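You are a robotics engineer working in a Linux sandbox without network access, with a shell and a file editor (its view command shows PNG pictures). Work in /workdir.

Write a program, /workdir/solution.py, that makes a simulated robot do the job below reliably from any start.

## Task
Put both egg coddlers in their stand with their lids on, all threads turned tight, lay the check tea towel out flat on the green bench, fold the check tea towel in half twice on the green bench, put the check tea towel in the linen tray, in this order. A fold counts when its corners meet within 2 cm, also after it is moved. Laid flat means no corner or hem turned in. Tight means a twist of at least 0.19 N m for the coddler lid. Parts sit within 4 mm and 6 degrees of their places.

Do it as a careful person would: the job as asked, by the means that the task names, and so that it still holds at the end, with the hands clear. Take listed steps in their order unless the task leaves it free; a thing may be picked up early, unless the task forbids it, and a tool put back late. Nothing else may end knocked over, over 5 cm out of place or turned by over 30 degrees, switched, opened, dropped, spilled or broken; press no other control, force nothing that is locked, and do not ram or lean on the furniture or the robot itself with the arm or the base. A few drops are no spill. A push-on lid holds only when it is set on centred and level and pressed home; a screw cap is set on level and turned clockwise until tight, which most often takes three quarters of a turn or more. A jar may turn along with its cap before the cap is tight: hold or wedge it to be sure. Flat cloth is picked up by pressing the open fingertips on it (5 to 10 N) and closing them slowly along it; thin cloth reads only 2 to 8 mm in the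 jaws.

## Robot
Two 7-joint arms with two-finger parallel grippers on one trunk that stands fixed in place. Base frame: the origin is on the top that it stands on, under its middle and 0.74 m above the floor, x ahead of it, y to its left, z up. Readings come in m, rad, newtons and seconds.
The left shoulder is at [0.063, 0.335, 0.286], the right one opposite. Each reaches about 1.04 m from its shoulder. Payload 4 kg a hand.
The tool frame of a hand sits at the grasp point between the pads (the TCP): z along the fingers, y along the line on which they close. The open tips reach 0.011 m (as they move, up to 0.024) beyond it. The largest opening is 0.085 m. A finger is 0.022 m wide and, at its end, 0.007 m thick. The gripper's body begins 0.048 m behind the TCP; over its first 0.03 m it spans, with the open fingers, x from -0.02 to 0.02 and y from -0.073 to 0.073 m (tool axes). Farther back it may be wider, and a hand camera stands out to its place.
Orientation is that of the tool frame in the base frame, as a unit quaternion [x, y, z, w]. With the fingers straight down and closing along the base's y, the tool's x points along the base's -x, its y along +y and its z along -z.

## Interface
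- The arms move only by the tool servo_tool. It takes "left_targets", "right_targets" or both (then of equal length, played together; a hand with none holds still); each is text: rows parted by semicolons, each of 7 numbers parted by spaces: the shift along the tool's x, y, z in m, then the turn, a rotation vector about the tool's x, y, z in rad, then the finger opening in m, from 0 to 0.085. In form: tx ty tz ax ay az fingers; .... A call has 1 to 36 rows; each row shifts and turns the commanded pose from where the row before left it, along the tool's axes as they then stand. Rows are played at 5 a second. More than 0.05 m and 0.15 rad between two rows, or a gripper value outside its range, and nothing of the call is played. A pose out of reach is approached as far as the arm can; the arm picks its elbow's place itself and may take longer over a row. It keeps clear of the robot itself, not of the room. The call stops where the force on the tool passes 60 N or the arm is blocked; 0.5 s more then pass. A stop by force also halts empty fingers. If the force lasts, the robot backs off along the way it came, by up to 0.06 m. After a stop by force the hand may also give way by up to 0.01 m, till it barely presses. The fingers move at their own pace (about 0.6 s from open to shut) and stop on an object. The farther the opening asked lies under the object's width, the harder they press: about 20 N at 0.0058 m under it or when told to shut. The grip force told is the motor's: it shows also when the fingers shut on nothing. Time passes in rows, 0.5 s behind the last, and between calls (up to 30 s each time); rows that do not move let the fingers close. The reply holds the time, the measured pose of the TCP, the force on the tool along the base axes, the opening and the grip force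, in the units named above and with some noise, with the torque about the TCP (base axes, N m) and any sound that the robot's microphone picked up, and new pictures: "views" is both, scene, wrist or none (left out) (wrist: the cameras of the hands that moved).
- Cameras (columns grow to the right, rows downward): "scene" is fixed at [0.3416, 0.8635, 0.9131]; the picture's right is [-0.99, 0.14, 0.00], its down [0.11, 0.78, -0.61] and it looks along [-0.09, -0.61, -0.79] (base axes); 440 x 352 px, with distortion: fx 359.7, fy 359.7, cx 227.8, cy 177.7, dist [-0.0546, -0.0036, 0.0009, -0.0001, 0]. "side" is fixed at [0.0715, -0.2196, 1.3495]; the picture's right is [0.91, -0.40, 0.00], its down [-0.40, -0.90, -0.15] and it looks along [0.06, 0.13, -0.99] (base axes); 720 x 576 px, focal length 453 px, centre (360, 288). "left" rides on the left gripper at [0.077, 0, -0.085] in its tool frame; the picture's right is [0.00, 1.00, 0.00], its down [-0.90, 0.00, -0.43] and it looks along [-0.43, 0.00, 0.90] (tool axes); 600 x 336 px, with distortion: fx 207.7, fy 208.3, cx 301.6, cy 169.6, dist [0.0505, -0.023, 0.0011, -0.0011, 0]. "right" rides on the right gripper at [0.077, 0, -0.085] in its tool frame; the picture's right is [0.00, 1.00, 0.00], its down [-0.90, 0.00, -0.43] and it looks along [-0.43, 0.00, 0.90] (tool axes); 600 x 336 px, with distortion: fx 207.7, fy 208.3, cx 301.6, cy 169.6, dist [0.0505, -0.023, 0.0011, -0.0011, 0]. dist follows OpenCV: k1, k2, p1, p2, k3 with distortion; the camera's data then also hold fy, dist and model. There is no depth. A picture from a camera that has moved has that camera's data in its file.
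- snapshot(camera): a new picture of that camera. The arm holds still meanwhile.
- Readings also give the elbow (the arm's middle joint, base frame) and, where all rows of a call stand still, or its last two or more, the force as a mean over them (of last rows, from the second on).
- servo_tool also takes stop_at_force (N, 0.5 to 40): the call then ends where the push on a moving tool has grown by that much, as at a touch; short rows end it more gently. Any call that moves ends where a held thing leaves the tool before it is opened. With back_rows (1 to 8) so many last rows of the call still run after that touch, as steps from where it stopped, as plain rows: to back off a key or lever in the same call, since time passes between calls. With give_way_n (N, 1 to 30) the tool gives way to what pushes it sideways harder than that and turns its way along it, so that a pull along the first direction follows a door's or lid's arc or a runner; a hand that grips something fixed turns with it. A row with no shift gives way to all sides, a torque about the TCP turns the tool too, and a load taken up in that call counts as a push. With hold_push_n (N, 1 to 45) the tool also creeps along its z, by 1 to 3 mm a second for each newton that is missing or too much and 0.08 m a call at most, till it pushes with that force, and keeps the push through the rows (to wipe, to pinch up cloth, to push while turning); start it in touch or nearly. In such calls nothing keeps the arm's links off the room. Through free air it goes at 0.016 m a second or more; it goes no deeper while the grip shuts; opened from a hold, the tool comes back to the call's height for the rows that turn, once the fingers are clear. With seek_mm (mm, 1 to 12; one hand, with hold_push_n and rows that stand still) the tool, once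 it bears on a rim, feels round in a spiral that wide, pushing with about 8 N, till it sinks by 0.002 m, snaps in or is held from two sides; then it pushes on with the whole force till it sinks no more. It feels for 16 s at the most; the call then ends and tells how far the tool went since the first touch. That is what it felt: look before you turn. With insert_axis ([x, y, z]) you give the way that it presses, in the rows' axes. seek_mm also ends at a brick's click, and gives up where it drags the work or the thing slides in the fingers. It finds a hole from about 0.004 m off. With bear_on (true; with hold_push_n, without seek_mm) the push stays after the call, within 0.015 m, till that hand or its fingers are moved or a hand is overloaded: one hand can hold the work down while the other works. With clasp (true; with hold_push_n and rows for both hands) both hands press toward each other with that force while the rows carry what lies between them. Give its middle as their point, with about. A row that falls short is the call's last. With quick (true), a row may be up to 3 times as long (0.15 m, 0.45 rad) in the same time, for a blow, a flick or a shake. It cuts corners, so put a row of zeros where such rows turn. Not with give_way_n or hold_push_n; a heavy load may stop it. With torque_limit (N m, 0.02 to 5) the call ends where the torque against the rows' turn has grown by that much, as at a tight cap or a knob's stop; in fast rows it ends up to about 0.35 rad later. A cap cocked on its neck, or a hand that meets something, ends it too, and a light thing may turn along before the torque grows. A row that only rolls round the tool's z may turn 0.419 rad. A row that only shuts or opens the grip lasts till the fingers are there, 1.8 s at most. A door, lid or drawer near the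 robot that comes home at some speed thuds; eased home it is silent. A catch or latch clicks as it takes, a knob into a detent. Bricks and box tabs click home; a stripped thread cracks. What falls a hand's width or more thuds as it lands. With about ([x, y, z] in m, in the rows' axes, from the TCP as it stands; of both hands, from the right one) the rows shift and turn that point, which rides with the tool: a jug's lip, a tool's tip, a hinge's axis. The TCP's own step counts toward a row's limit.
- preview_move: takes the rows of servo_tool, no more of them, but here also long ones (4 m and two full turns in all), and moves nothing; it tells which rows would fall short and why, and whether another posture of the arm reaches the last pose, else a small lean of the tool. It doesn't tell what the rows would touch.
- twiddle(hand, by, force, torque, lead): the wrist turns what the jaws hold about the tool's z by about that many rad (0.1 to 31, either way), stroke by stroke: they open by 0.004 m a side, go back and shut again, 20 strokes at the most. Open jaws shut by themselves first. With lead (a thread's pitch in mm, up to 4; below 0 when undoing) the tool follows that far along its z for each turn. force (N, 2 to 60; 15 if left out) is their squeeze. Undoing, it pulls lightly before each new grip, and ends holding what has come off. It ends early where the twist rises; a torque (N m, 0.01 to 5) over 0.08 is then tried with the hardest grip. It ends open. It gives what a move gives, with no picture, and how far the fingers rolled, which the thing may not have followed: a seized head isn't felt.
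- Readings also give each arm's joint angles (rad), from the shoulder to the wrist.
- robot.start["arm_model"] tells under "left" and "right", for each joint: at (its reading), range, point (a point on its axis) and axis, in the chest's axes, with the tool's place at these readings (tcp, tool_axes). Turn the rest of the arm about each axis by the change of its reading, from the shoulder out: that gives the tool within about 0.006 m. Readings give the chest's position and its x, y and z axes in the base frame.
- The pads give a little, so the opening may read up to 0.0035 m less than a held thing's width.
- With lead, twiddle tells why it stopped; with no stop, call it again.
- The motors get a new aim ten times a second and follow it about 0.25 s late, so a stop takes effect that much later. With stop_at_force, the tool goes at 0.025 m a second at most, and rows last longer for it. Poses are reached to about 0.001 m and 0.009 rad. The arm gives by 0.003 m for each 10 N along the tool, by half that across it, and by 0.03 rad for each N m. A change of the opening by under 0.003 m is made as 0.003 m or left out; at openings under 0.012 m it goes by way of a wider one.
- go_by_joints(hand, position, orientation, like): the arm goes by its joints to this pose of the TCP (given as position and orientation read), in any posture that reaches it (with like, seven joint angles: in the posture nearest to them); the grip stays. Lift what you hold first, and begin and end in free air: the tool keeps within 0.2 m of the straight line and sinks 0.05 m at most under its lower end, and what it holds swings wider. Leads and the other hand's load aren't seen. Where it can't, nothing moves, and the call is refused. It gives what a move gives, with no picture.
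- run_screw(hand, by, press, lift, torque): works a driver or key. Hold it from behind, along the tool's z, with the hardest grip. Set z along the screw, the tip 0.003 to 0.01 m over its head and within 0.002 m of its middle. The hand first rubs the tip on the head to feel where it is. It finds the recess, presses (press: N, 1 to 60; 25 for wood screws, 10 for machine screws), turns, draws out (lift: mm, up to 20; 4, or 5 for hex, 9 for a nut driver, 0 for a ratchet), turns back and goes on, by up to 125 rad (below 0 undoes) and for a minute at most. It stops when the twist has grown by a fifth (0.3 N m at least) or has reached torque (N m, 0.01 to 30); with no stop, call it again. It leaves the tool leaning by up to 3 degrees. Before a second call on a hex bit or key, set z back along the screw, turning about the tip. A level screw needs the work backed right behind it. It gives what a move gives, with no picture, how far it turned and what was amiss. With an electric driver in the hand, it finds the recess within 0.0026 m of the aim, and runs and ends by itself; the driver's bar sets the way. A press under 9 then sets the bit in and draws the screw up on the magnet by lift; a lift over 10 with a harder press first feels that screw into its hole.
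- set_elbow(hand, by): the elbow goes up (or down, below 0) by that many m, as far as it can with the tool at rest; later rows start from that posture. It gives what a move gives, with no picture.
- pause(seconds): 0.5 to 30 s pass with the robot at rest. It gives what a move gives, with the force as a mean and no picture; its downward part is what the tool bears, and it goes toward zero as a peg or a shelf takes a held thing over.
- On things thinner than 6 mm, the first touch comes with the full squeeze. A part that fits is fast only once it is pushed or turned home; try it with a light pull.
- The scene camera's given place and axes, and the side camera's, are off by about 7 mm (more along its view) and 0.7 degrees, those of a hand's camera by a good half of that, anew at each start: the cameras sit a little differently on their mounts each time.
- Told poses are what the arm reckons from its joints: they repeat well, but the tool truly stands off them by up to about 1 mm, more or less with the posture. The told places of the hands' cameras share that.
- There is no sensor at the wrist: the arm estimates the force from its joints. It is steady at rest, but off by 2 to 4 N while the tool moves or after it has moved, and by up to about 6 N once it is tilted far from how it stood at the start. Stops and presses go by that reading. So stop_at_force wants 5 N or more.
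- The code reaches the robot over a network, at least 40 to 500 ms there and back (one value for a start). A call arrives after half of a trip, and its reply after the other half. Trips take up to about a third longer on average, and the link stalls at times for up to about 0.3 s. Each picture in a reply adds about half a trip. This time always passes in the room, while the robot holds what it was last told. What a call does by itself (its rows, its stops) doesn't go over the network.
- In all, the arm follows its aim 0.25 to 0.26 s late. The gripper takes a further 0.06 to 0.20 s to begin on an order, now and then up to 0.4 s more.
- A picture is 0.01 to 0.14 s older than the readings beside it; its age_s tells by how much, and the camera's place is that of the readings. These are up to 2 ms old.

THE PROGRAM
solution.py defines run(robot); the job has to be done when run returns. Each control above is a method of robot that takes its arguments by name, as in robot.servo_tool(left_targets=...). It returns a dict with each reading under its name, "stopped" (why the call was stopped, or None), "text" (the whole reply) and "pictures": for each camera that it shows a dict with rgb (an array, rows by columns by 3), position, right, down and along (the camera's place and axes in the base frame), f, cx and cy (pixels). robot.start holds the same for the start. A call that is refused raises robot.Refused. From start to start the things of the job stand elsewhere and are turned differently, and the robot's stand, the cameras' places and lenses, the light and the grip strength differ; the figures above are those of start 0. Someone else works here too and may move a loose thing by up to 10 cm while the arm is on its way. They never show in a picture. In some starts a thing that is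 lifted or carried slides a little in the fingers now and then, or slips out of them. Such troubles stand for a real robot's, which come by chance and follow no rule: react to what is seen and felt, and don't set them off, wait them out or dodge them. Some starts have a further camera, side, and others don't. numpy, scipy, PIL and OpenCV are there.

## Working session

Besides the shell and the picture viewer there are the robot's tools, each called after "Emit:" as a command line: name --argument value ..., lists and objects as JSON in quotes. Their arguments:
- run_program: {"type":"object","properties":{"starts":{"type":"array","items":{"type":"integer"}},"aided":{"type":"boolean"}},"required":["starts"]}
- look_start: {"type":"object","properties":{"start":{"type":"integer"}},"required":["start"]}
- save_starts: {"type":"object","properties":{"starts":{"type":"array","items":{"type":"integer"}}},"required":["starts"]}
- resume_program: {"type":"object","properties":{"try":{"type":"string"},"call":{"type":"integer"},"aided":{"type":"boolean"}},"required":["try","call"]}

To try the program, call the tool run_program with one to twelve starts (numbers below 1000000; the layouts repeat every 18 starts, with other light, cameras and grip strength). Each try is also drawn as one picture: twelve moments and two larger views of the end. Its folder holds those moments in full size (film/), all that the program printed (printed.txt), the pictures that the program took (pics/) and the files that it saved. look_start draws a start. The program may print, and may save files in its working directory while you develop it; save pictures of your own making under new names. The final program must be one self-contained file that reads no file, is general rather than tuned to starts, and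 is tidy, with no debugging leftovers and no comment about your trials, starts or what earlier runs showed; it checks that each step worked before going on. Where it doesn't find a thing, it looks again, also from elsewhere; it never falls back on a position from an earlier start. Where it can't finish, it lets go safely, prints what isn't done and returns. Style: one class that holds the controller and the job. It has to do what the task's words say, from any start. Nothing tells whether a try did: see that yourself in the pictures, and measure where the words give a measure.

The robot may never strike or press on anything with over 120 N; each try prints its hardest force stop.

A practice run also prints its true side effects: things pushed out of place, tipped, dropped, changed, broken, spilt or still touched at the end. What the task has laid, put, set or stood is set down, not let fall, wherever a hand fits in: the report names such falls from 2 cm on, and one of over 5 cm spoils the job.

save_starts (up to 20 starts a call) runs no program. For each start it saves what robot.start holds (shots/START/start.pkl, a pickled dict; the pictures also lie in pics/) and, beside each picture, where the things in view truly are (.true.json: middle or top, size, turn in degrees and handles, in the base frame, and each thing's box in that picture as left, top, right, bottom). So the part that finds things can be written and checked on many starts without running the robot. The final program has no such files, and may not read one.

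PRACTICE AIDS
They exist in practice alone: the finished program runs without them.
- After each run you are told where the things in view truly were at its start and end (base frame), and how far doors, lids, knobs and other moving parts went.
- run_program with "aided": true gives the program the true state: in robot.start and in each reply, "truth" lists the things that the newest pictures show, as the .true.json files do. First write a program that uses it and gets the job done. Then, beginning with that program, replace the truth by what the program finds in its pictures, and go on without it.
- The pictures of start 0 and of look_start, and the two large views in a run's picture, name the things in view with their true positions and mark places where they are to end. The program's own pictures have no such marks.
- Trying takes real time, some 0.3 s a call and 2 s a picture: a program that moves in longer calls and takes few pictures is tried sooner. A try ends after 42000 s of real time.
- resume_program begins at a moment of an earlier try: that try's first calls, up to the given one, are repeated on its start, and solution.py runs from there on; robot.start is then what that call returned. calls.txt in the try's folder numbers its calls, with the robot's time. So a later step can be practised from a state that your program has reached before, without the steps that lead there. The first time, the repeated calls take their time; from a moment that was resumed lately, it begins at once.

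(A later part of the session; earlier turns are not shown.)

```bash
cd /workdir; cat dev/devbase.py dev/y1.py dev/y2.py dev/y3.py; cat dev/ed.py dev/s1.py dev/v1.py; ls runs | tail -30; du -sh runs
```

```text
# ======================= DEV =======================
import builtins, pickle, traceback
np.set_printoptions(precision=4, suppress=True, linewidth=200)
_log=open('log.txt','w')
def log(*a): builtins.print(*a,file=_log,flush=True)
def print(*a): log('PRINT',*a); builtins.print(*[str(x)[:90] for x in a])
class DevJob(Job):
    def __init__(s,robot):
        s.truth=robot.start.get('truth'); s.npic=0; s.ncall=0
        Job.__init__(s,robot)
        s.layout=None
    def call(s,control,**a):
        r=Job.call(s,control,**a); s.ncall+=1
        if r.get('truth'):
            names={t['name'] for t in r['truth']}
            s.truth=r['truth']+[t for t in (s.truth or []) if t['name'] not in names]
        if r.get('stopped'): log('  [%d] stopped:'%s.ncall,r['stopped'][:110])
        return r
    def true(s,name): return [t for t in s.truth or [] if t['name']==name]
    def look(s,hand,tag=''):
        p=Job.look(s,hand); s.npic+=1
        q={k:v for k,v in p.items() if k in('rgb','position','right','down','along','f','fy','cx','cy','dist','hand','gap','angles','gaps')}
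        q['truth']=s.truth; q['tag']=tag; q['pose']=s.pose(hand); q['call']=s.ncall
        pickle.dump(q,open('look%03d.pkl'%s.npic,'wb')); return p
    def note(s,tag,hand='left'):
        r=s.now; p=s.pose(hand); extra=''
        if s.truth and s.true('egg coddler'):
            a,b=[min(s.true(n),key=lambda t:norm(np.array(t['centre'][:2])-p[:2])) for n in('egg coddler','coddler lid')]
            extra='jar %s %s lid %s tilt %s rel %d'%(a['centre'],a.get('tilt'),b['centre'],b.get('tilt'),(a['yaw']-b['yaw'])%360)
        log('[%d] %.0fs'%(s.ncall,r['time_s']),tag,p,'gap',r[hand+'_finger_gap'],r[hand+'_grip_force'],'F',r[hand+'_wrist_force'],'Mz',r[hand+'_moment'][2],extra)
    def errors(s,things):
        out=[]
        for t in things:
            n={'jar':'egg coddler','coddler':'egg coddler','lid':'coddler lid','stand':'coddler stand','tray':'dry tray'}[t['kind']]
            c=[np.array((u.get('centre') or u['top'])[:2]) for u in s.true(n)]
            if c: out.append('%s %s (%.2f)'%(t['kind'],np.round(1000*min((t['at']-x for x in c),key=norm),1),t.get('score',0)))
        return ' '.join(out)
    def locate(s,thing,picture,*a):
        try: Job.locate(s,thing,picture,*a)
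        finally: log('  [%d] locate pic %d'%(s.ncall,s.npic),s.errors([dict(thing,score=s.fit(dict(thing),[picture]))]))
    def sort_out(s,pictures):
        Job.sort_out(s,pictures); log('[%d] survey'%s.ncall,s.bench,s.errors(s.things))
    def calibrate(s,pictures):
        r=Job.calibrate(s,pictures); log('calibrated',r,len(pictures),s.mount[pictures[0]['hand']]*1000); return r
    def main(s): pass
def run(robot):
    job=Experiment(robot)
    try: job.main()
    except Exception: log(traceback.format_exc()); builtins.print('FAILED',traceback.format_exc()[-200:])
class Towel(DevJob):
    LIMIT=99
    def know(s):
        K={'egg coddler':'jar','coddler lid':'lid','coddler stand':'stand','dry tray':'tray'}
        s.things=[dict(kind=K[t['name']],at=np.array((t.get('centre') or t['top'])[:2]),z=0.0,yaw=np.radians(t['yaw']+90)) for t in s.truth if t['name'] in K]
        s.settled=[t for t in s.things if t['kind']!='tray']
    def state(s):
        t=s.true('check tea towel')
        if not t: return ''
        t=t[0]; c=np.array(t['own_corners'])
        return '%s open %s top %s'%(str(np.round(1000*c).astype(int).tolist()).replace(', ',','),t.get('lies_open'),t.get('top_z'))
    def scene(s,tag):
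        r=s.call('snapshot',camera='scene'); s.nsc=getattr(s,'nsc',0)+1
        cv2.imwrite('sc%02d_%s.png'%(s.nsc,tag),r['pictures']['scene']['rgb'][:,:,::-1])
    def note(s,tag,hand='left'):
        if not s.towel: return DevJob.note(s,tag,hand)
        if tag[:4] in('room','side'): return log('  ',tag)
        log('[%d] %.0fs'%(s.ncall,s.now['time_s']),tag,*['%s %.4f F%s'%(s.pose(h).round(3),s.gap(h),np.round(s.now[h+'_wrist_force'])) for h in HANDS])
    def view(s,height=0.43):
        p=Job.view(s,height); log('[%d] %.0fs VIEW pics %d'%(s.ncall,s.now['time_s'],s.npic),s.state())
        pickle.dump(dict(bench=s.bench,mount=s.mount,settled=s.settled,lane=s.lane,tray_home=s.tray_home),open('state.pkl','wb')); return p
    def hems(s):
        h=Job.hems(s); log('   hems',[(int(100*norm(r[0]-r[-1])+2),int(c[0]),int(c[1])) for r,c in h])
        s.rounds=getattr(s,'rounds',0)+1
        if s.rounds>s.LIMIT: raise SystemError('limit')
        return h
    def lay_by_hem(s,row,c): log('  ACT hem',int(100*norm(row[0]-row[-1])+2),'c%d'%sum(c),row[0],row[-1]); return Job.lay_by_hem(s,row,c)
    def shake_out(s): log('  ACT shake'); Job.shake_out(s)
    def drag(s,*a): log('  ACT drag'); return Job.drag(s,*a)
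    def lay_away(s,*a): log('  away'); return Job.lay_away(s,*a)
    def fold_once(s): log('  ACT fold1'); Job.fold_once(s)
    def fold_again(s): log('  ACT fold2'); Job.fold_again(s)
    def fetch(s): log('  ACT fetch'); Job.fetch(s)
    def stow(s): log('  ACT stow'); Job.stow(s)
    def lay(s,p): s.note('hang'); s.scene('hang'); return Job.lay(s,p)
    def unwind(s,h,p): log('   unwind',h); Job.unwind(s,h,p)
    def see_tray(s):
        t=Job.see_tray(s); u=s.true('dry tray'); log('   tray',t['at'],np.degrees(wrap(2*t['yaw'])/2).round(1),s.errors([t]),u and (u[0]['yaw']+180)%180-90); return t
    def clear_lane(s): Job.clear_lane(s); log('lane',s.lane,s.bench)
class Experiment(Towel):
    LIMIT=9
    def main(s):
        s.know(); s.get_ready(); s.do_towel(); s.return_tray()
class Experiment(Towel):
    LIMIT=14
    def fold_again(s):
        s.n2=getattr(s,'n2',0)+1
        if s.n2>2: raise SystemError('limit')
        Towel.fold_again(s)
    def release(s):
        if s.folds==2: s.scene('rel'); log('   before release',s.state())
        Towel.release(s)
    def nip(s,hand,pose):
        Towel.nip(s,hand,pose); s.look(hand,'nip'); log('   nip pic',s.npic,s.state())
    def main(s):
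        s.run(); log('END',s.now['time_s'],s.state())
def sub(p,a,b):
    s=open(p).read(); assert s.count(a)==1,(p,a,s.count(a)); open(p,'w').write(s.replace(a,b))
def between(p,a,b,new):
    s=open(p).read(); i=s.index(a); k=s.index(b,i) if b else len(s); open(p,'w').write(s[:i]+new+s[k:])
H,M,K,D,S,C,T,R=('/workdir/src/%s.py'%n for n in '00_head 10_motion 20_camera 30_coddlers 40_seeing 45_cloth 50_towel 90_run'.split())
import re,glob,sys,json,numpy as np,itertools
def spread(s):
    c=np.array(json.loads(s)); return int(max(np.linalg.norm(a-b) for a,b in itertools.combinations(c,2)))
for d in sorted(glob.glob('/workdir/runs/%s_start*'%sys.argv[1])):
    if sys.argv[2:] and d.split('start')[1] not in sys.argv[2:]: continue
    txt=open(d+'/log.txt').read(); o=[]
    for part in txt.split('VIEW pics')[1:]:
        op=re.search(r'open (\S+)',part); acts=re.findall(r'ACT (.*)',part)
        if not acts: continue
        a=acts[-1]; m=re.match(r'hem (\d+) c(\d) \[(.*?)\] \[(.*?)\]',a)
        if m:
            p,q=np.array(m[3].split(),float),np.array(m[4].split(),float); l=p-q; f=np.degrees(np.arctan2(l[1],l[0]))-90; f=(f+180)%360-180
            a='%s%sc%s@%d'%('AWAY' if 'away' in part else '',m[1],m[2],f)+('' if 'laid' in part else '!')
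        elif a=='shake' and 'laid' not in part: a+='!'
        if 'stow' in acts[0]: a='stow(%d)'%spread(re.search(r'\[\[.*?\]\]',part)[0])+'+'.join(['']+acts[1:])
        elif len(acts)>1 and not m: a='+'.join(acts)
        o.append('%s>%s'%(op[1].replace('0.','.') if op else '',a))
    print(d[-3:],*o)
"""sheet of the views of a run: python3 dev/v1.py RUN start..."""
exec(open('/workdir/dev/t7.py').read().split("if __name__")[0])
import re
def views(d):
    st=pickle.load(open(f'/workdir/runs/{d}/state.pkl','rb')); n=int(d.split('start')[1]); j=job(n); j.bench=st['bench']; j.mount=st['mount']; j.settled=st['settled']; j.lane=st['lane']
    txt=open(f'/workdir/runs/{d}/log.txt').read(); out=[]
    parts=re.split(r'VIEW pics (\d+)',txt)
    for k,rest in zip(parts[1::2],parts[2::2]):
        acts=re.findall(r'ACT (\w+ ?\d*)',rest); o=re.search(r'open (\S+)',rest)
        out.append((int(k),'+'.join(a.replace(' ','') for a in acts),o and o.group(1),'sides' in rest or 'ACT stow' in rest or 'ACT stow' in txt[:txt.index('VIEW pics '+k)]))
    def load(k):
        pics=[j.develop(pickle.load(open(f'/workdir/runs/{d}/look%03d.pkl'%i,'rb'))) for i in (k-1,k)]
        for p in pics: j.hide(p,j.settled)
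        j.map_towel(pics); return pics
    return j,out,load
def show(j,pics,box=None,cell=0.0027,marks=True):
    box=box or (j.bench['front']-.47,j.bench['front']+.01,j.lane-.27,j.lane+.27)
    P=grid(*box,cell); ims=[];D=[]
    for l in pics:
        px=j.project(l,np.dstack([P,np.full(P.shape[:2],0.002)])); ims.append(sample(l['rgb'],px)); D.append(norm(P-l['position'][:2])-(sample(l['seen'],px)>0.99))
    im=np.take_along_axis(np.array(ims),np.argmin(D,0)[None,...,None],0)[0].copy(); U=lambda p:tuple(map(int,((p[:2]-P[0,0])/cell)[::-1].round()))
    if not marks: return im
    m=np.uint8(j.towel_at('cloth',P)>0.5); cv2.drawContours(im,cv2.findContours(m,0,1)[0],-1,(0,90,0),1)
    for row,cs in j.hems():
        cv2.polylines(im,[np.int32([U(d) for d in row])],False,(0,0,255),2); cv2.putText(im,'%d'%(100*norm(row[0]-row[-1])+2),U(row[len(row)//2]),0,0.45,(0,0,0),1)
        for d,k in zip(row[[0,-1]],cs):
            if k: cv2.circle(im,U(d),5,(255,255,0),1)
    return im
if __name__=='__main__':
    ims=[];lab=[]
    for n in sys.argv[2:]:
        j,out,load=views(f'{sys.argv[1]}_start{n}')
        for k,a,o,use in out:
            if use: ims.append(show(j,load(k))); lab.append(f'{n} p{k} {o} {a}'[:24])
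    sheet(ims,8,labels=lab)
029_start26
030_start18
030_start21
030_start23
030_start24
030_start28
030_start31
030_start32
030_start34
030_start35
030_start37
030_start45
030_start51
031_start26
032_start26
033_start26
034_start26
035_start26
036_start199
036_start200
036_start202
036_start203
036_start204
036_start205
036_start206
036_start209
036_start210
036_start212
036_start214
036_start215
4.9G	runs
```

```bash
cd /workdir; cat dev/t8.py; cat dev/rc.py dev/bz.sh dev/rep.sh dev/zz.py; cat dev/z7.py; cat dev/fake.py; python3 dev/s1.py 036
```

```text
"""offline feasibility of the towel stage with ideal states"""
exec(open('/workdir/dev/fake.py').read())
KIND={'egg coddler':'jar','coddler lid':'lid','coddler stand':'stand','dry tray':'tray'}
class T(DevJob):
    expect=0.004
    def note(s,tag,*a):
        if tag.startswith('room'): 
            R=list(map(float,tag[6:tag.index(']')].split())); k=np.argmax(R); w=min([(float(x[1][k].split()[1].split('[')[0]),x[0][0]+':'+x[1][k].split()[0]) for x in WHY[-4:]])
            s.info.append('%.0f'%(1000*R[k])+('('+w[1]+')')*(R[k]<0.004)); s.why=WHY[-4:]
    def look(s,*a): return dict(seen=np.zeros((9,9),np.float32))
    def hide(s,*a): pass
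    def map_towel(s,*a): pass
    def search(s,*a): return [dict(s.tray,score=1)]
    def plan_slide(s,tray,at,turn):
        r=Job.plan_slide(s,tray,at,turn)
        if r: s.tray=dict(tray,at=at,yaw=tray['yaw']+turn); s.info.append('tray(%.2f,%.2f t%.2f)'%(*at,r[1][0,4]))
        return r
    def fly_both(s,*a):
        r=Job.fly_both(s,*a)
        if not r:
            s.info.append('X')
            if V: builtins.print(s.info[-4:],[(h,w[:3]) for h,w in WHY[-2:]])
        return r
    def unwind(s,h,p): s.info.append('U'); Job.unwind(s,h,p)
    def outline(s): return s.rect,0
    def measures(s,*a): return True
    def extent(s,p,d,most=0): return np.full(p.shape[:-1],0.018)
    def plan_pair(s,*a,**k):
        r=Job.plan_pair(s,*a,**k)
        if r: s.info[-1]+='/%.2f,%.2f'%(max(abs(p[0,4]) for p in r.values()),max(norm(p[:,4:]).max() for p in r.values()))
        elif V: builtins.print(s.info[-2:],s.why)
        return r
    def feasible(s,paths,*a):
        r=Job.feasible(s,paths,*a); s.info.append('%s'%min(WHY[-2][1],WHY[-1][1],key=lambda w:float(w[0].split()[1].split('[')[0]))[0]); return r
    def lay(s,st): s.last={0:st}; Job.lay(s,st)
    def box(s,x1,deep,y,wide): s.rect=np.array([(x1-deep,y-wide/2),(x1,y-wide/2),(x1,y+wide/2),(x1-deep,y+wide/2)])
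    def main(s):
        b=s.true('green bench')[0]['top']; s.bench=dict(back=b[0]-.34,front=b[0]+.34,right=b[1]-.59,left=b[1]+.59); F=s.bench['front']
        th={KIND[t['name']]:dict(kind=KIND[t['name']],at=np.array((t.get('centre') or t['top'])[:2]),z=0.0,yaw=np.radians(t['yaw']+90)) for t in s.truth if t['name'] in KIND}
        s.tray=th['tray']; s.things=[th['stand']]
        s.settled=[th['stand']]+[dict(kind='coddler',at=w,z=WELL_FLOOR,yaw=0) for w in s.wells()]; s.things=s.settled+[s.tray]
        for h in HANDS[::-1]: Job.unwind(s,h,s.rest(h))
        s.clear_lane(); s.info.append('lane %.3f'%s.lane)
        P=grid(0,F,-.7,.7,FINE); c=np.array(s.true('check tea towel')[0]['centre'][:2]); s.towel=dict(origin=P[0,0],cloth=np.float32(norm(P-c)<0.11))
        def hem(tag,a,b):
            s.info.append('| '+tag); r=s.lay_by_hem(np.linspace(a,b,int(norm(np.subtract(a,b))/.004)),(True,True)); s.view()
            if not r: s.info.append('NO')
        L=s.lane
        if not Q:
            s.info.append('| shake'); s.shake_out(); s.view()
            hem('near',(F-.335,L+.2),(F-.335,L-.2))
            st=s.draw_in(.27); M=st[-1,1]; x0=st[-1,0]-.03; s.info.append('M %.2f x0 %.2f'%(M,x0)); x1=min(F-.01,x0+.42)
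            hem('rside',(x0,M-.156),(x1,M-.156))
            hem('lside',(x1,M+.156),(x0,M+.156))
            hem('far',(F-.02,L-.2),(F-.02,L+.2))
            s.box(F,.24,L,LONG); s.info.append('| pull %s'%s.pull_in()); s.view()
        s.box(F-.02,SHORT,L,LONG); s.info.append('| f1'); s.fold_once(); st=s.last[0][-1]; s.view(.28)
        a=heading(st[3]); i=leftward(a); m=st[:2]+.195*a; m[0]=F+JUT-.157*a[1]
        s.rect=np.array([m-.216*a-.157*i,m-.157*i,m+.157*i,m-.216*a+.157*i]); s.info.append('| f2 y%.2f'%m[1]); s.fold_again(); s.view(.28)
        s.rect[:2]+=.157*i; s.cloth=s.rect; s.info.append('| edge')
        def moved(a,b,*r):
            ok=Job.drag(s,a,b,*r); s.box(F+.033,.216,b[:,1].mean(),.157); s.cloth=s.rect; s.info.append('y%.2f'%b[:,1].mean()); return ok
        s.drag=moved; s.lane_clear=True
        for _ in range(3):
            s.done=False; s.stow(); s.view(.28)
            if s.done: break
        else: s.info.append('NO STOW')
        s.return_tray()
    def release(s): s.done=True; Job.release(s)
V='-v' in sys.argv; Q='-q' in sys.argv; args=[a for a in sys.argv[1:] if a[0]!='-']
for n in (map(int,args) if args else range(18)):
    r=Fake(n); j=r.job=T(r); j.info=[]; t0=time.time()
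    try: j.main(); res='ok'
    except (RuntimeError,AssertionError) as e:
        res=str(e)
        if V: builtins.print(WHY[-2:])
    builtins.print(n,res,'sim %.0f cpu %.0f'%(r.t,time.time()-t0),' '.join(j.info).replace('/0.00,0.00',''),flush=True)
class Resumed(Towel):
    """base for resumed experiments; the start is told by the stand's place"""
    def __init__(s,robot):
        robot.start.setdefault('arm_model',MODEL); robot.start.setdefault('chest position',CHEST)
        DevJob.__init__(s,robot)
        for h in HANDS: s.grip[h]=0.0 if s.gap(h)<0.012 else min(round(s.gap(h),3),OPEN)
        s.call('snapshot',camera='scene'); s.know(); at=s.find('stand')[0]['at']
        s.number=min(STATES,key=lambda n:min(norm(np.array(t['at'])-at) for t in STATES[n]['settled'] if t['kind']=='stand')); st=STATES[s.number]
        s.bench=st['bench']; s.lane=st['lane']; s.mount={h:np.array(m) for h,m in st['mount'].items()}; s.towel={'x':1}
        s.tray_home=dict(s.find('tray')[0]) if s.find('tray') else None
        log('start',s.number,s.state())
    def corners(s): return np.array(s.true('check tea towel')[0]['own_corners'])
    def scene(s,tag): Towel.scene(s,tag); log('   scene',tag,s.state())
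    def tips(s,place,z,yaw,tilt=0,roll=0):
        p=np.array([place[0],place[1],z,yaw,tilt,roll],float); p[:3]-=TIP*tool_axes(p)[:,2]; return p
    def say(s,*a): log(*a); builtins.print(*a)
#!/bin/bash
cd /workdir; ./build.sh dev/devbase.py dev/y1.py dev/model.py dev/states.py dev/rc.py dev/zz.py dev/$1.py && python3 -c "import ast;ast.parse(open('solution.py').read())"; date
#!/bin/bash
# rep.sh [grep pattern] : sheet of the newest run's jaw pictures, scene pictures and top views
cd /workdir; date; d=$(ls -d runs/*_start* | tail -1); grep -E "${1:-sides|Error|room|stopped}" $d/log.txt | cut -c1-200
python3 dev/top.py $(grep -o 'VIEW pics [0-9]*' $d/log.txt | awk -v d=$(basename $d) 'NR>1{print d":"$3":0.17"}') 2>&1 | tail -1
python3 - $d <<'P'
import sys,glob,cv2,numpy as np,os
d=sys.argv[1]; rows=[cv2.imread('view/a.png')]
def strip(fs,scale,crop=None):
    ims=[]
    for f in fs:
        im=cv2.imread(f); im=im[crop] if crop else im; im=cv2.resize(im,None,fx=scale,fy=scale,interpolation=cv2.INTER_CUBIC); cv2.putText(im,os.path.basename(f)[:-4],(2,12),0,0.4,(0,255,255),1); ims.append(im)
    n=max(1,1600//ims[0].shape[1]) if ims else 1
    return [np.hstack(ims[i:i+n]) for i in range(0,len(ims),n)]
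rows+=strip(sorted(glob.glob(d+'/j*.png')),1.17)+strip(sorted(glob.glob(d+'/sc*.png')),2,(slice(150,350),slice(110,310)))
W=max(r.shape[1] for r in rows); cv2.imwrite('view/b.png',np.vstack([cv2.copyMakeBorder(r,0,0,0,W-r.shape[1],0) for r in rows]))
P
class Trial(Resumed):
    shots=0
    def jaws(s,tag,hands=('right',)):
        for h in hands:
            r=s.call('snapshot',camera=h); s.shots+=1
            cv2.imwrite('j%02d_%s.png'%(s.shots,tag),r['pictures'][h]['rgb'][120:290,215:385,::-1])
        s.note(tag); log('      ',s.state())
    def spread(s):
        c=s.corners(); return round(1000*norm(c[:,None]-c).max())
class Experiment(Trial):
    def note(s,tag,*a):
        Trial.note(s,tag,*a)
        if tag in('under','lifted','laid'): s.jaws('j'+tag[:3],HANDS)
        if tag in('lifted','laid'): s.scene(tag)
    def main(s):
        s.view(0.28); s.stow(); s.view(0.28); s.say('stow',s.stowed(),s.spread(),s.state())
"""Kinematic stand-in for the robot, to test planning offline."""
import sys,pickle,json,os,time
sys.path.insert(0,'/workdir/dev')
from layouts import layout
os.makedirs('/tmp/fake',exist_ok=True); os.chdir('/tmp/fake')
exec(open('/workdir/solution.py').read())
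class Fake:
    class Refused(Exception): pass
    def __init__(s,n):
        s.start=pickle.load(open(f'/workdir/shots/{n}/start.pkl','rb'))
        s.start['truth']=[dict(t,name=k) for k,v in layout(n).items() for t in v]
        s.job=None; s.t=0
    def state(s,h,q,gap):
        P,A,tcp,R=s.job.chain(h,q[None])
        return {h+'_position':tcp[0].tolist(),h+'_orientation':Rotation.from_matrix(R[0]).as_quat().tolist(),h+'_joint angles':q.tolist(),h+'_finger_gap':gap,'stopped':None,'time_s':s.t,h+'_wrist_force':[0,0,0],h+'_moment':[0,0,0]}
    def servo_tool(s,**kw):
        out={}
        for h in HANDS:
            if h+'_targets' not in kw: continue
            rows=np.array([r.split() for r in kw[h+'_targets'].split(';')],float); assert len(rows)<=36
            p=np.array(s.job.now[h+'_position']); R=Rotation.from_quat(s.job.now[h+'_orientation']); path=[]
            for r in rows:
                assert norm(r[:3])<=0.05 and (norm(r[3:6])<=0.15 or (norm(r[:5])<1e-6 and abs(r[5])<0.419)),r
                p=p+R.apply(r[:3]); R=R*Rotation.from_rotvec(r[3:6]); a=R.as_matrix()
                path.append(np.r_[p,bearing(a[:,0]),np.arcsin(a[2,0]),np.arctan2(-a[2,1],-a[2,2])])
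            q=s.job.follow(h,np.array(path)[None])[0][0,-1]
            g=rows[-1,6] or getattr(s.job,'expect',0.002)
            out.update(s.state(h,q,g))
        s.t+=len(rows)*0.2+0.8; out['time_s']=s.t
        return out
    def go_by_joints(s,hand,position,orientation,like):
        a=Rotation.from_quat(orientation).as_matrix(); yaw=np.arctan2(a[0,1],-a[1,1])
        p=np.r_[position,bearing(a[:,0]),np.arcsin(a[2,0]),np.arctan2(-a[2,1],-a[2,2])]; s.t+=9
        return s.state(hand,s.job.follow(hand,np.tile(p,(1,8,1)),np.array(like))[0][0,-1],s.job.gap(hand))
    def set_elbow(s,hand,by):
        q=np.array(s.job.now[hand+'_joint angles']); p=s.job.pose(hand); s.t+=3
        for _ in range(30):
            c=np.tile(q,(3,1)); c[:,2]+=[-0.1,0,0.1]; c=s.job.follow(hand,np.tile(p,(3,1,1)),c)[0][:,-1]
            q=c[np.argmax(s.job.chain(hand,c)[0][:,3,2])]
        return s.state(hand,q,s.job.gap(hand))
    def snapshot(s,camera): s.t+=0.5; return {'pictures':{camera:{}}}
import inspect,re,textwrap
_src=open('/workdir/solution.py').read(); _a=_src.index('    def slack('); _b=_src.index('    def routes(')
NAMES=['joint','elbow','miss','fixed','own','wall','bench','things','other']; WHY=[]
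def _why(hand,rooms,course):
    names=NAMES if len(rooms)==9 else NAMES[:7]+NAMES[8:]
    out=[]
    for i in range(rooms.shape[1]):
        k,t=np.unravel_index(np.argmin(rooms[:,i]),rooms[:,i].shape); out.append('%s@%d/%d %.3f'%(names[k],t,rooms.shape[2],rooms[k,i,t])+(str(course[i,t].round(1)) if k==0 else ''))
    WHY.append((hand,out))
exec(textwrap.dedent(_src[_a:_b]).replace('    return np.min(rooms, axis=(0, 2))','    _why(hand,rooms,course); return np.min(rooms, axis=(0, 2))')); Job.slack=slack
199
200 .23>shake .41>26c1@-154 .43>37c1@122 .71>AWAY39c2@177 .75>drag .97>42c2@0 .97>fold1 .5>fold2 .26>stow(37)+drag
202 .26>shake .57>24c1@-113 .79>35c1@-95 .95>AWAY42c2@-177 .8>drag .98>fold1 .51>fold2 .27>stow(37)+drag
203 .26>shake .56>26c2@119! .23>shake .62>38c2@-157 .87>AWAY41c2@175 .81>drag 1.0>fold1 .51>fold2 .29>stow(41)+drag
204 .27>shake .56>23c1@-114 .6>AWAY40c2@92 .74>38c2@-1 .83>39c2@179 .77>39c2@179 .81>AWAY39c2@177 .73>drag .93>30c2@88 .91>39c2@-88 .86>AWAY39c2@-179 .73>drag .92>33c1@177 .76>21c1@87
205 .25>shake .54>37c2@-176 .89>AWAY42c2@179 .81>drag 1.0>fold1 .51>fold2 .26>stow(12)+drag
206 .31>shake .6>AWAY42c2@-177 .82>drag .99>fold1 .92>40c2@0 .98>fold1 .51>fold2 .27>stow(23)+drag .27>fetch .18>shake .31>shake .6>39c1@-136 .8>AWAY42c2@-174 .83>drag .99>fold1 .51>fold2 .41>20c2@-70 .53>29c2@-91 .97>42c1@90 .97>fold1
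209 .28>shake .56>27c1@-118 .82>39c2@92 .9>AWAY42c2@-179 .83>drag .99>fold1 .51>fold2 .27>stow(65)+drag
210 .24>shake .57>25c1@127 .8>35c1@-90! .79>33c0@91 .74>39c2@-179! .37>24c1@-116 .77>36c1@92 .78>36c2@179 .86>AWAY42c2@-180! .31>hem 19 c0 [ 0.4489 -0.232 ] [ 0.2842 -0.174 ]+shake .75>AWAY42c2@179 .82>drag 1.0>30c1@-88 .92>37c1@-89
212 .25>shake .42>26c1@-158! .42>37c1@0 .61>hem 39 c2 [ 0.354  -0.1978] [0.3139 0.1777]+hem 19 c0 [0.1359 0.0161] [ 0.1444 -0.1616]+shake .59>hem 39 c2 [ 0.348  -0.1994] [0.3165 0.1741]+shake .44>25c1@-136 .65>29c1@92 .83>26c1@3 .63>27c2@-89 .77>29c0@-87 .9>39c2@179 .78>39c2@-179 .82>AWAY25c2@-89 .72>31c1@-89
214 .27>shake .55>24c1@-118 .76>30c1@88 .84>26c1@-84 .79>32c1@-88 .79>27c0@90! .79>28c0@88 .8>32c1@92 .82>34c2@-177 .9>AWAY42c2@176 .63>drag .99>fold1 .51>fold2 .26>stow(41)+drag
215 .23>shake .46>30c2@-165 .52>25c1@-114 .88>31c0@-92 .9>38c2@179 .8>38c2@175! .77>38c2@175 .81>AWAY42c2@175 .82>drag .99>fold1 .51>fold2 .27>stow(31)+drag
```

```bash
cd /workdir; for n in 200 202 205 214; do echo == $n; awk '/ACT fold1/{f=1} f' runs/036_start$n/log.txt | grep -v -E "PRINT|tray \[" | cut -c1-210 | head -34; done
```

```text
== 200
  ACT fold1
   room [-0.1085  0.0239 -0.1085  0.0239] twist [ 8.8724  6.3718 10.0268  7.5262]
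[271] 636s pressed [ 0.478  0.     0.026 -3.142 -0.018  0.006] 0.0024 F[-2.  1. 18.] [ 0.205  0.002  0.026  0.004 -0.002  0.008] 0.0024 F[ 0. -4. 18.]
[273] 643s hang [ 0.375  0.102  0.267 -1.574 -0.    -0.   ] 0.0024 F[ 0. -2. -1.] [ 0.376 -0.169  0.267  1.576  0.     0.003] 0.0024 F[-1. -1. -0.]
[275] 651s laid [ 0.299  0.082  0.031 -1.257  0.001 -0.002] 0.0024 F[-0. -2.  1.] [ 0.381 -0.174  0.031  1.886 -0.002 -0.001] 0.0024 F[-1.  1.  0.]
[280] 659s VIEW pics 52 [[476,165,4],[561,-136,-28],[566,-136,-22],[477,161,7]] open 0.5 top 0.009
   sides [-0.0015  0.0009 -0.0015  0.0009] stray 0.0063
  ACT fold2
   sides: off 0.0010 skew 0.308
[285] 678s nipped [ 0.384 -0.167  0.084 -2.848 -0.003 -0.004] 0.0415 F[ 0. -2.  0.] [ 0.565 -0.135  0.023  0.294  0.006  0.868] 0.0032 F[-0. -1.  0.]
   nip pic 53 [[476,164,3],[552,-124,10],[572,-135,25],[478,161,7]] open 0.5 top 0.025
  [288] stopped: stopped in row 16 (left hand): the held thing left the tool; the commanded pose is now the measured one
[288] 684s pressed [ 0.389 -0.18   0.026 -2.849  0.    -0.176] 0.0036 F[-1. -1.  2.] [ 0.565 -0.135  0.023  0.294  0.006  0.868] 0.0032 F[-0. -1.  0.]
[289] 688s turned over [ 0.289  0.082  0.037 -2.847  0.     0.304] 0.0024 F[-0. -4.  1.] [ 0.467  0.128  0.038  0.292 -0.004 -0.304] 0.0036 F[-1. -0.  0.]
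   before release [[473,159,3],[459,119,21],[473,130,39],[475,155,11]] open 0.26 top 0.039
[295] 698s VIEW pics 55 [[473,159,3],[455,130,18],[471,154,10],[475,156,5]] open 0.26 top 0.026
[298] 702s VIEW pics 57 [[473,159,3],[455,130,18],[471,154,10],[475,156,5]] open 0.26 top 0.026
   sides [-0.002  -0.1597 -0.002  -0.1597] stray 0.0046
   sides [-0.002  -0.0027 -0.002  -0.0027] stray 0.0046
  ACT stow
   sides: off -0.0598 skew 0.272
  ACT drag
[301] 714s pressed [ 0.501  0.126  0.028  0.     0.004 -0.158] 0.0000 F[-4. -2. 20.] [ 0.5    0.01   0.027 -0.     0.004  0.158] 0.0000 F[-8. -0. 21.]
[305] 719s VIEW pics 59 [[555,145,-1],[532,122,18],[554,142,6],[557,142,0]] open 0.26 top 0.02
   sides: off 0.0002 skew 0.033
[308] 722s VIEW pics 61 [[555,145,-1],[532,122,18],[554,142,6],[557,142,0]] open 0.26 top 0.02
[313] 738s nipped [ 0.557  0.132  0.082 -0.45  -0.003 -0.866] 0.0304 F[ 2. -6.  2.] [ 0.556 -0.     0.023  0.452 -0.006  0.87 ] 0.0092 F[-1. -0.  0.]
   nip pic 62 [[555,145,0],[533,122,18],[554,142,6],[557,142,1]] open 0.26 top 0.027
[317] 747s nipped [ 0.556  0.13   0.025 -0.451 -0.002 -0.88 ] 0.0043 F[ 0. -8.  4.] [ 0.555  0.     0.023  0.451 -0.004  0.869] 0.0096 F[-2.  2.  0.]
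   nip pic 63 [[551,137,26],[530,120,12],[550,137,30],[552,136,28]] open 0.26 top 0.03
[319] 751s lifted [ 0.44   0.124  0.263 -0.448  0.004 -0.594] 0.0040 F[ 1. -9.  2.] [0.442 0.004 0.266 0.451 0.003 0.601] 0.0076 F[-0.  4. -2.]
[321] 761s laid [ 0.466 -0.32   0.044 -0.446 -0.    -0.606] 0.0040 F[ 1. -9.  3.] [ 0.464 -0.441  0.046  0.45  -0.001  0.604] 0.0076 F[-2.  4. -0.]
   before release [[460,-313,47],[442,-325,26],[459,-314,49],[461,-314,48]] open 0.25 top 0.049
[327] 770s VIEW pics 65 [[475,-301,7],[453,-323,23],[471,-301,13],[475,-301,9]] open 0.26 top 0.023
== 202
  ACT fold1
   room [-0.0661 -0.0661  0.0239  0.0239] twist [9.8039 9.7024 6.6423 6.5408]
[252] 659s pressed [ 0.228 -0.108  0.026  0.01   0.004 -0.008] 0.0031 F[-2.  1. 18.] [ 0.506 -0.099  0.026  0.008  0.014  0.004] 0.0028 F[ 2. -3. 17.]
[254] 666s hang [ 0.378  0.103  0.267 -1.564 -0.    -0.003] 0.0028 F[-1. -1.  0.] [ 0.379 -0.172  0.266 -1.565 -0.003  0.   ] 0.0025 F[ 3. -1.  1.]
[256] 674s laid [ 0.303  0.087  0.031 -1.26  -0.001  0.004] 0.0028 F[0. 0. 2.] [ 0.386 -0.176  0.032 -1.257  0.002 -0.003] 0.0025 F[ 0. -1.  2.]
[261] 682s VIEW pics 49 [[485,166,1],[559,-139,-26],[565,-136,-24],[486,163,3]] open 0.51 top 0.009
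   sides [0.0006 0.0024 0.0006 0.0024] stray 0.0063
  ACT fold2
   sides: off -0.0017 skew 0.292
[266] 701s nipped [ 0.385 -0.169  0.086 -2.855  0.003  0.006] 0.0425 F[-2. -0.  0.] [ 0.568 -0.136  0.022  0.29  -0.     0.87 ] 0.0031 F[ 3. -2. -4.]
   nip pic 50 [[488,164,1],[553,-125,9],[571,-135,22],[488,161,3]] open 0.51 top 0.023
[269] 709s pressed [ 0.389 -0.178  0.025 -2.858 -0.006 -0.183] 0.0025 F[ 3. -5. 11.] [ 0.568 -0.136  0.022  0.29  -0.     0.87 ] 0.0031 F[ 1. -3. -4.]
[270] 714s turned over [ 0.294  0.09   0.033 -2.856  0.004  0.283] 0.0019 F[ 3. -0.  2.] [ 0.474  0.131  0.036  0.278  0.    -0.304] 0.0031 F[-3. -0.  2.]
   before release [[484,157,1],[465,121,18],[478,131,35],[484,154,3]] open 0.27 top 0.035
[276] 724s VIEW pics 52 [[484,157,1],[459,133,16],[469,152,11],[484,154,3]] open 0.27 top 0.017
[279] 728s VIEW pics 54 [[484,157,1],[459,133,16],[469,152,11],[484,154,3]] open 0.27 top 0.017
   sides [-0.0006 -0.1586  0.0151 -0.1518] stray 0.0189
   sides [-0.0006 -0.0016  0.0151  0.0052] stray 0.0189
  ACT stow
   sides: off -0.0710 skew 0.277
  ACT drag
[282] 742s pressed [ 0.505  0.13   0.028  0.002  0.004 -0.15 ] 0.0000 F[-6. -1. 20.] [0.504 0.016 0.028 0.008 0.003 0.158] 0.0000 F[-4. -2. 18.]
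[286] 746s VIEW pics 56 [[548,139,-32],[547,124,12],[556,140,-7],[551,136,-29]] open 0.26 top 0.017
   sides: off 0.0013 skew -0.004
[289] 750s VIEW pics 58 [[548,139,-32],[547,124,12],[556,140,-7],[551,136,-29]] open 0.26 top 0.017
[293] 766s nipped [ 0.559  0.131  0.081 -0.446 -0.004 -0.869] 0.0304 F[-1.  0.  1.] [ 0.56  -0.007  0.022  0.446  0.003  0.87 ] 0.0068 F[ 3. -3. -2.]
   nip pic 59 [[560,137,-30],[555,108,7],[559,140,-4],[561,135,-26]] open 0.26 top 0.023
[297] 777s nipped [ 0.56   0.129  0.024 -0.451  0.002 -0.875] 0.0043 F[-0. -2.  3.] [ 0.56  -0.006  0.022  0.447  0.001  0.872] 0.0068 F[ 4. -1. -2.]
   nip pic 60 [[554,122,13],[548,110,7],[553,136,28],[555,123,15]] open 0.25 top 0.028
[299] 781s lifted [ 0.444  0.122  0.264 -0.45  -0.001 -0.598] 0.0043 F[ 1. -3. -0.] [ 0.445 -0.002  0.266  0.449  0.003  0.603] 0.0068 F[ 4.  1. -4.]
[301] 792s laid [ 0.467 -0.422  0.048 -0.383  0.254 -0.699] 0.0043 F[ 1. -3.  1.] [ 0.479 -0.552  0.046  0.517  0.005  0.597] 0.0065 F[ 4.  0. -1.]
   before release [[465,-428,36],[462,-440,27],[459,-415,50],[465,-427,38]] open 0.25 top 0.05
[307] 802s VIEW pics 62 [[495,-410,7],[469,-437,22],[475,-407,22],[491,-413,9]] open 0.27 top 0.025
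   sides [0.0012 0.0034 0.0183 0.0099] stray 0.0190
== 205
  ACT fold1
   room [-0.0784  0.0239 -0.0784  0.0239] twist [8.8545 6.5078 9.7385 7.3918]
[260] 551s pressed [ 0.55   0.     0.026 -3.132 -0.016  0.006] 0.0024 F[-2. -1. 18.] [0.271 0.002 0.025 0.006 0.008 0.006] 0.0027 F[ 3. -1. 20.]
[262] 557s hang [ 0.422  0.105  0.266 -1.574  0.001  0.004] 0.0024 F[-1. -0. -1.] [ 0.423 -0.172  0.266  1.572  0.001 -0.001] 0.0024 F[ 2.  1. -1.]
[264] 565s laid [ 0.346  0.087  0.031 -1.265 -0.002 -0.001] 0.0020 F[-1. -1.  2.] [ 0.43  -0.178  0.032  1.88  -0.002 -0.001] 0.0024 F[ 3. -0.  2.]
[269] 572s VIEW pics 50 [[520,168,1],[613,-132,-25],[617,-133,-20],[525,165,3]] open 0.51 top 0.008
   sides [-0.0011  0.0039 -0.0011  0.0039] stray 0.0050
  ACT fold2
   sides: off -0.0000 skew 0.313
[274] 589s nipped [ 0.432 -0.169  0.084 -2.841 -0.002  0.   ] 0.0423 F[-2.  1.  1.] [ 0.613 -0.135  0.023  0.301  0.005  0.872] 0.0024 F[ 2. -3.  1.]
   nip pic 51 [[523,166,1],[617,-130,20],[620,-132,24],[527,164,3]] open 0.51 top 0.024
[277] 595s pressed [ 0.435 -0.178  0.025 -2.839 -0.002 -0.184] 0.0024 F[ 2. -3. 12.] [ 0.613 -0.135  0.023  0.303  0.006  0.87 ] 0.0024 F[ 2. -3.  1.]
[278] 599s turned over [ 0.332  0.088  0.032 -2.844  0.005  0.287] 0.0024 F[-0. -1.  0.] [ 0.513  0.13   0.038  0.298  0.048 -0.304] 0.0024 F[ 2. -0. -1.]
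   before release [[520,159,1],[518,130,35],[520,133,37],[524,156,3]] open 0.26 top 0.037
[284] 613s VIEW pics 53 [[520,159,1],[513,151,6],[519,156,5],[524,157,3]] open 0.26 top 0.023
[287] 616s VIEW pics 55 [[520,159,1],[513,151,6],[519,156,5],[524,157,3]] open 0.26 top 0.023
   sides [ 0.0009 -0.1583  0.0009 -0.1583] stray 0.0054
   sides [ 0.0009 -0.0013  0.0009 -0.0013] stray 0.0054
  ACT stow
   sides: off -0.0632 skew 0.276
  ACT drag
[290] 627s pressed [ 0.548  0.126  0.028  0.006  0.004 -0.154] 0.0000 F[-5.  0. 19.] [ 0.548  0.011  0.028 -0.     0.004  0.156] 0.0000 F[-3. -2. 19.]
[294] 631s VIEW pics 57 [[602,146,-7],[596,139,6],[602,144,3],[606,142,-3]] open 0.26 top 0.022
   sides: off -0.0008 skew -0.000
[297] 633s VIEW pics 59 [[602,146,-7],[596,139,6],[602,144,3],[606,142,-3]] open 0.26 top 0.022
[302] 649s nipped [ 0.605  0.133  0.084 -0.448  0.004 -0.871] 0.0304 F[-1. -1. -0.] [ 0.604 -0.003  0.024  0.447 -0.001  0.872] 0.0048 F[ 2. -2.  0.]
   nip pic 60 [[603,144,-7],[604,129,3],[604,142,4],[608,140,-3]] open 0.26 top 0.025
[306] 659s nipped [ 0.604  0.132  0.025 -0.456 -0.003 -0.876] 0.0044 F[-1. -4.  2.] [ 0.604 -0.003  0.024  0.447 -0.001  0.872] 0.0048 F[ 2. -1.  0.]
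   nip pic 61 [[601,135,25],[601,127,22],[600,137,28],[604,134,27]] open 0.26 top 0.028
[308] 662s lifted [ 0.488  0.126  0.263 -0.447  0.002 -0.602] 0.0041 F[-0. -4. -0.] [0.488 0.003 0.266 0.447 0.002 0.603] 0.0044 F[ 5.  0. -3.]
[310] 673s laid [ 0.396 -0.395  0.044 -0.686  0.2   -0.652] 0.0041 F[-3. -7.  1.] [ 0.372 -0.522  0.049  0.214  0.001  0.598] 0.0044 F[ 3.  4. -1.]
   before release [[394,-392,44],[393,-399,40],[392,-390,47],[396,-393,47]] open 0.25 top 0.049
[316] 682s VIEW pics 63 [[411,-388,7],[403,-396,12],[408,-384,12],[413,-388,9]] open 0.27 top 0.027
[319] 684s VIEW pics 65 [[411,-388,7],[403,-396,12],[408,-384,12],[413,-388,9]] open 0.27 top 0.027
== 214
  ACT fold1
   room [-0.1198  0.0212 -0.1198  0.0212] twist [ 8.8761  6.4706 10.0803  7.6748]
[336] 786s pressed [ 0.456  0.03   0.025  3.12  -0.01   0.004] 0.0024 F[-3.  2. 19.] [ 0.18   0.038  0.025 -0.02  -0.004  0.008] 0.0024 F[-1. -3. 18.]
[338] 792s hang [ 0.326  0.122  0.268 -1.571 -0.004  0.004] 0.0024 F[ 0. -0. -0.] [ 0.328 -0.152  0.267  1.565 -0.006 -0.   ] 0.0024 F[-2. -1. -2.]
[340] 799s laid [ 0.25   0.105  0.031 -1.26  -0.002 -0.004] 0.0024 F[-1. -1.  4.] [ 0.333 -0.154  0.031  1.876  0.003 -0.   ] 0.0024 F[-2. -1.  1.]
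[345] 807s VIEW pics 61 [[420,186,1],[507,-111,-24],[518,-110,-18],[425,188,2]] open 0.51 top 0.012
   sides [-0.0021  0.0016 -0.0021  0.0016] stray 0.0039
  ACT fold2
   sides: off -0.0028 skew 0.310
[349] 822s nipped [ 0.332 -0.143  0.086 -2.85   0.006 -0.001] 0.0425 F[-1.  1. -0.] [ 0.513 -0.11   0.023  0.292  0.005  0.871] 0.0024 F[-2. -2. -1.]
   nip pic 62 [[421,185,1],[499,-100,12],[520,-107,23],[427,187,2]] open 0.51 top 0.023
[352] 828s pressed [ 0.336 -0.152  0.025 -2.846 -0.008 -0.187] 0.0024 F[ 0. -3. 13.] [ 0.513 -0.11   0.024  0.292  0.005  0.871] 0.0024 F[-3. -2. -1.]
[353] 832s turned over [ 0.244  0.088  0.056 -2.846  0.027  0.168] 0.0024 F[0. 1. 0.] [ 0.427  0.125  0.065  0.294 -0.09  -0.141] 0.0024 F[-2. -1. -0.]
   before release [[418,179,1],[416,119,49],[434,127,62],[423,181,3]] open 0.26 top 0.064
[359] 841s VIEW pics 64 [[418,179,1],[411,146,21],[423,173,4],[423,181,3]] open 0.26 top 0.022
[362] 844s VIEW pics 66 [[418,179,1],[411,146,21],[423,173,4],[423,181,3]] open 0.26 top 0.022
   sides [ 0.0016 -0.1596  0.0016 -0.1596] stray 0.0052
   sides [ 0.0016 -0.0026  0.0016 -0.0026] stray 0.0052
  ACT stow
   sides: off -0.0656 skew 0.305
  ACT drag
[365] 854s pressed [ 0.453  0.151  0.027 -0.004  0.004 -0.15 ] 0.0000 F[-7. -0. 20.] [ 0.451  0.035  0.027 -0.002  0.004  0.16 ] 0.0000 F[-7. -1. 20.]
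[369] 858s VIEW pics 68 [[505,164,-9],[493,135,15],[509,158,-3],[510,164,-10]] open 0.26 top 0.019
   sides: off 0.0018 skew -0.008
[372] 860s VIEW pics 70 [[505,164,-9],[493,135,15],[509,158,-3],[510,164,-10]] open 0.26 top 0.019
[376] 875s nipped [ 0.506  0.154  0.081 -0.446 -0.008 -0.863] 0.0305 F[ 0. -2.  0.] [0.509 0.02  0.024 0.442 0.002 0.874] 0.0041 F[-2.  1.  3.]
   nip pic 71 [[508,162,-12],[501,131,12],[511,156,-7],[512,162,-14]] open 0.26 top 0.03
[380] 884s nipped [ 0.508  0.152  0.025 -0.442  0.002 -0.874] 0.0043 F[-1. -3.  4.] [0.509 0.02  0.024 0.441 0.004 0.875] 0.0041 F[-1.  1.  3.]
   nip pic 72 [[508,153,23],[500,131,9],[513,150,27],[515,153,28]] open 0.26 top 0.03
[382] 887s lifted [ 0.393  0.146  0.264 -0.452  0.001 -0.602] 0.0041 F[-1. -4.  0.] [ 0.392  0.025  0.265  0.452 -0.002  0.596] 0.0041 F[-1.  4. -1.]
[384] 896s laid [ 0.417 -0.257  0.046 -0.416  0.005 -0.603] 0.0043 F[-1. -5.  1.] [ 0.423 -0.38   0.047  0.489 -0.002  0.605] 0.0041 F[-2.  5.  1.]
   before release [[417,-256,44],[412,-274,24],[422,-259,47],[424,-257,49]] open 0.25 top 0.053
[390] 904s VIEW pics 74 [[431,-243,15],[416,-273,26],[430,-244,19],[434,-241,16]] open 0.26 top 0.026
   sides [ 0.0043 -0.0202  0.0103 -0.0126] stray 0.0210
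```

```bash
cd /workdir; for d in runs/036_start*; do echo -n "${d: -3}: "; grep -a "turned \[" $d/log.txt | sed -E 's/.*turned \[ *[-0-9.]+ +[-0-9.]+ +([0-9.]+).*Mz ([-0-9.]+).*rel ([0-9]+)/\1\/\2\/\3/' | tr '\n' ' '; echo; done; ls runs/036_start205 | grep -v -E "look|^sc"; grep -a -v -E "^\s*\[|hems|room|sides" runs/036_start199/log.txt | cut -c1-250 | head -20; grep -a survey runs/036_start199/log.txt | cut -c1-330 | head -8
```

```text
199: 0.0917/0.06/191 0.0879/0.57/64 0.0878/0.44/64 
200: 0.0894/0.1/355 0.0878/0.41/230 0.0877/0.48/230 0.0893/0.15/298 0.0878/0.48/170 0.0876/0.49/170 
202: 0.0894/-0.17/182 0.0882/0.39/76 0.0881/0.38/76 0.0895/0.04/140 0.0882/0.36/16 0.0879/0.34/16 
203: 0.0891/0.08/273 0.088/0.22/155 0.0881/0.27/154 0.0894/0.01/154 0.088/0.15/27 0.088/0.38/27 
204: 0.0896/0.09/20 0.0879/0.29/272 0.0879/0.43/272 0.0892/0.15/325 0.0881/0.42/199 0.0878/0.37/199 
205: 0.0917/0.17/205 0.0879/0.75/78 0.088/0.6/79 0.0926/0.24/88 0.0883/0.62/323 0.0881/0.51/324 
206: 0.0926/-0.01/288 0.0882/0.39/161 0.088/0.56/161 0.0928/0.17/198 0.0881/0.37/71 0.088/0.36/71 
209: 0.0897/-0.02/238 0.0881/0.2/131 0.0878/0.08/131 0.0897/-0.1/337 0.0878/0.09/226 0.088/0.24/226 
210: 0.0899/0.09/285 0.0883/0.42/169 0.0887/0.28/169 0.09/-0.01/0 0.0884/0.32/237 0.0886/0.16/236 
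212: 0.0891/0.0/119 0.0878/0.19/353 0.0876/0.35/353 0.0894/-0.01/90 0.0876/0.29/331 0.0881/0.09/331 
214: 0.0913/-0.21/58 0.088/0.24/294 0.0881/0.28/295 0.0917/0.08/102 0.088/0.37/335 0.088/0.36/335 
215: 0.0931/0.12/131 0.088/0.19/6 0.0883/0.45/6 0.0932/0.06/173 0.088/0.39/45 0.0881/0.54/45 
calls.txt
film
film.png
log.txt
pics
printed.txt
solution.py
state.pkl
   unwind right
   unwind left
calibrated True 5 [-3.375   1.7766 -1.3554  1.9694 -3.256   0.2174]
calibrated True 5 [ 1.8232  2.7584  0.098  -5.4361  9.1856 -2.7521]
PRINT Trying again: the lid is not where it was.
   unwind left
PRINT Trying again: some of the things cannot be found.
PRINT Trying again: some of the things cannot be found.
PRINT Trying again: some of the things cannot be found.
   unwind left
PRINT Trying again: some of the things cannot be found.
PRINT Trying again: some of the things cannot be found.
PRINT Trying again: some of the things cannot be found.
PRINT Trying again: some of the things cannot be found.
PRINT Trying again: some of the things cannot be found.
PRINT Trying again: some of the things cannot be found.
PRINT Stopped, because the coddlers keep going wrong. Not done: closing the coddlers and standing them in their stand; spreading and folding the towel and putting it in the tray; putting the tray back.
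END 737.5 [[380,70,4],[291,74,1],[296,3,59],[435,-127,1]] open 0.27 top 0.063
[31] survey {'back': np.float64(-0.1549999999999998), 'front': np.float64(0.5250000000000002), 'right': np.float64(-0.6399999999999999), 'left': np.float64(0.5360000000000011)} tray [-0.4 -5.5] (0.58) stand [-1.  -0.7] (0.70) jar [-1.4  0. ] (0.53) jar [-0.6  0.2] (0.47) lid [-1.5 -0.1] (0.45) lid [-0.6 -1. ] (0.38)
[179] survey {'back': np.float64(-0.1549999999999998), 'front': np.float64(0.5250000000000002), 'right': np.float64(-0.6399999999999999), 'left': np.float64(0.5360000000000011)} stand [-0.2  0.1] (0.70) coddler [1.  0.9] (0.47) tray [-0.6 -4.4] (0.60) jar [-1.   0.4] (0.49)
[185] survey {'back': np.float64(-0.1549999999999998), 'front': np.float64(0.5250000000000002), 'right': np.float64(-0.6399999999999999), 'left': np.float64(0.5360000000000011)} stand [-0.2  0.1] (0.70) coddler [1.  0.9] (0.47) tray [-1.1 -3.3] (0.65) jar [-1.1 -0.2] (0.49)
[191] survey {'back': np.float64(-0.1549999999999998), 'front': np.float64(0.5250000000000002), 'right': np.float64(-0.6399999999999999), 'left': np.float64(0.5400000000000011)} stand [-0.2  0.1] (0.70) coddler [1.  0.9] (0.47) tray [-0.7 -2.1] (0.58) jar [-0.7  0.4] (0.50)
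[202] survey {'back': np.float64(-0.1549999999999998), 'front': np.float64(0.5250000000000002), 'right': np.float64(-0.6399999999999999), 'left': np.float64(0.5360000000000011)} stand [-0.2  0.1] (0.70) coddler [1.  0.9] (0.47) tray [-0.8 -4.9] (0.58) jar [-0.5 -0.6] (0.45)
[208] survey {'back': np.float64(-0.1549999999999998), 'front': np.float64(0.5250000000000002), 'right': np.float64(-0.6399999999999999), 'left': np.float64(0.5400000000000011)} stand [-0.2  0.1] (0.70) coddler [1.  0.9] (0.47) tray [-0.8 -3.4] (0.63) jar [-0.9 -0.4] (0.46)
[214] survey {'back': np.float64(-0.1549999999999998), 'front': np.float64(0.5250000000000002), 'right': np.float64(-0.6399999999999999), 'left': np.float64(0.5400000000000011)} stand [-0.2  0.1] (0.70) coddler [1.  0.9] (0.47) tray [-0.3 -1.5] (0.59) jar [-0.9  0.4] (0.50)
[225] survey {'back': np.float64(-0.1549999999999998), 'front': np.float64(0.5250000000000002), 'right': np.float64(-0.6399999999999999), 'left': np.float64(0.5360000000000011)} stand [-0.2  0.1] (0.70) coddler [1.  0.9] (0.47) tray [-0.8 -4.9] (0.57) jar [-1.  -0.5] (0.47)
```

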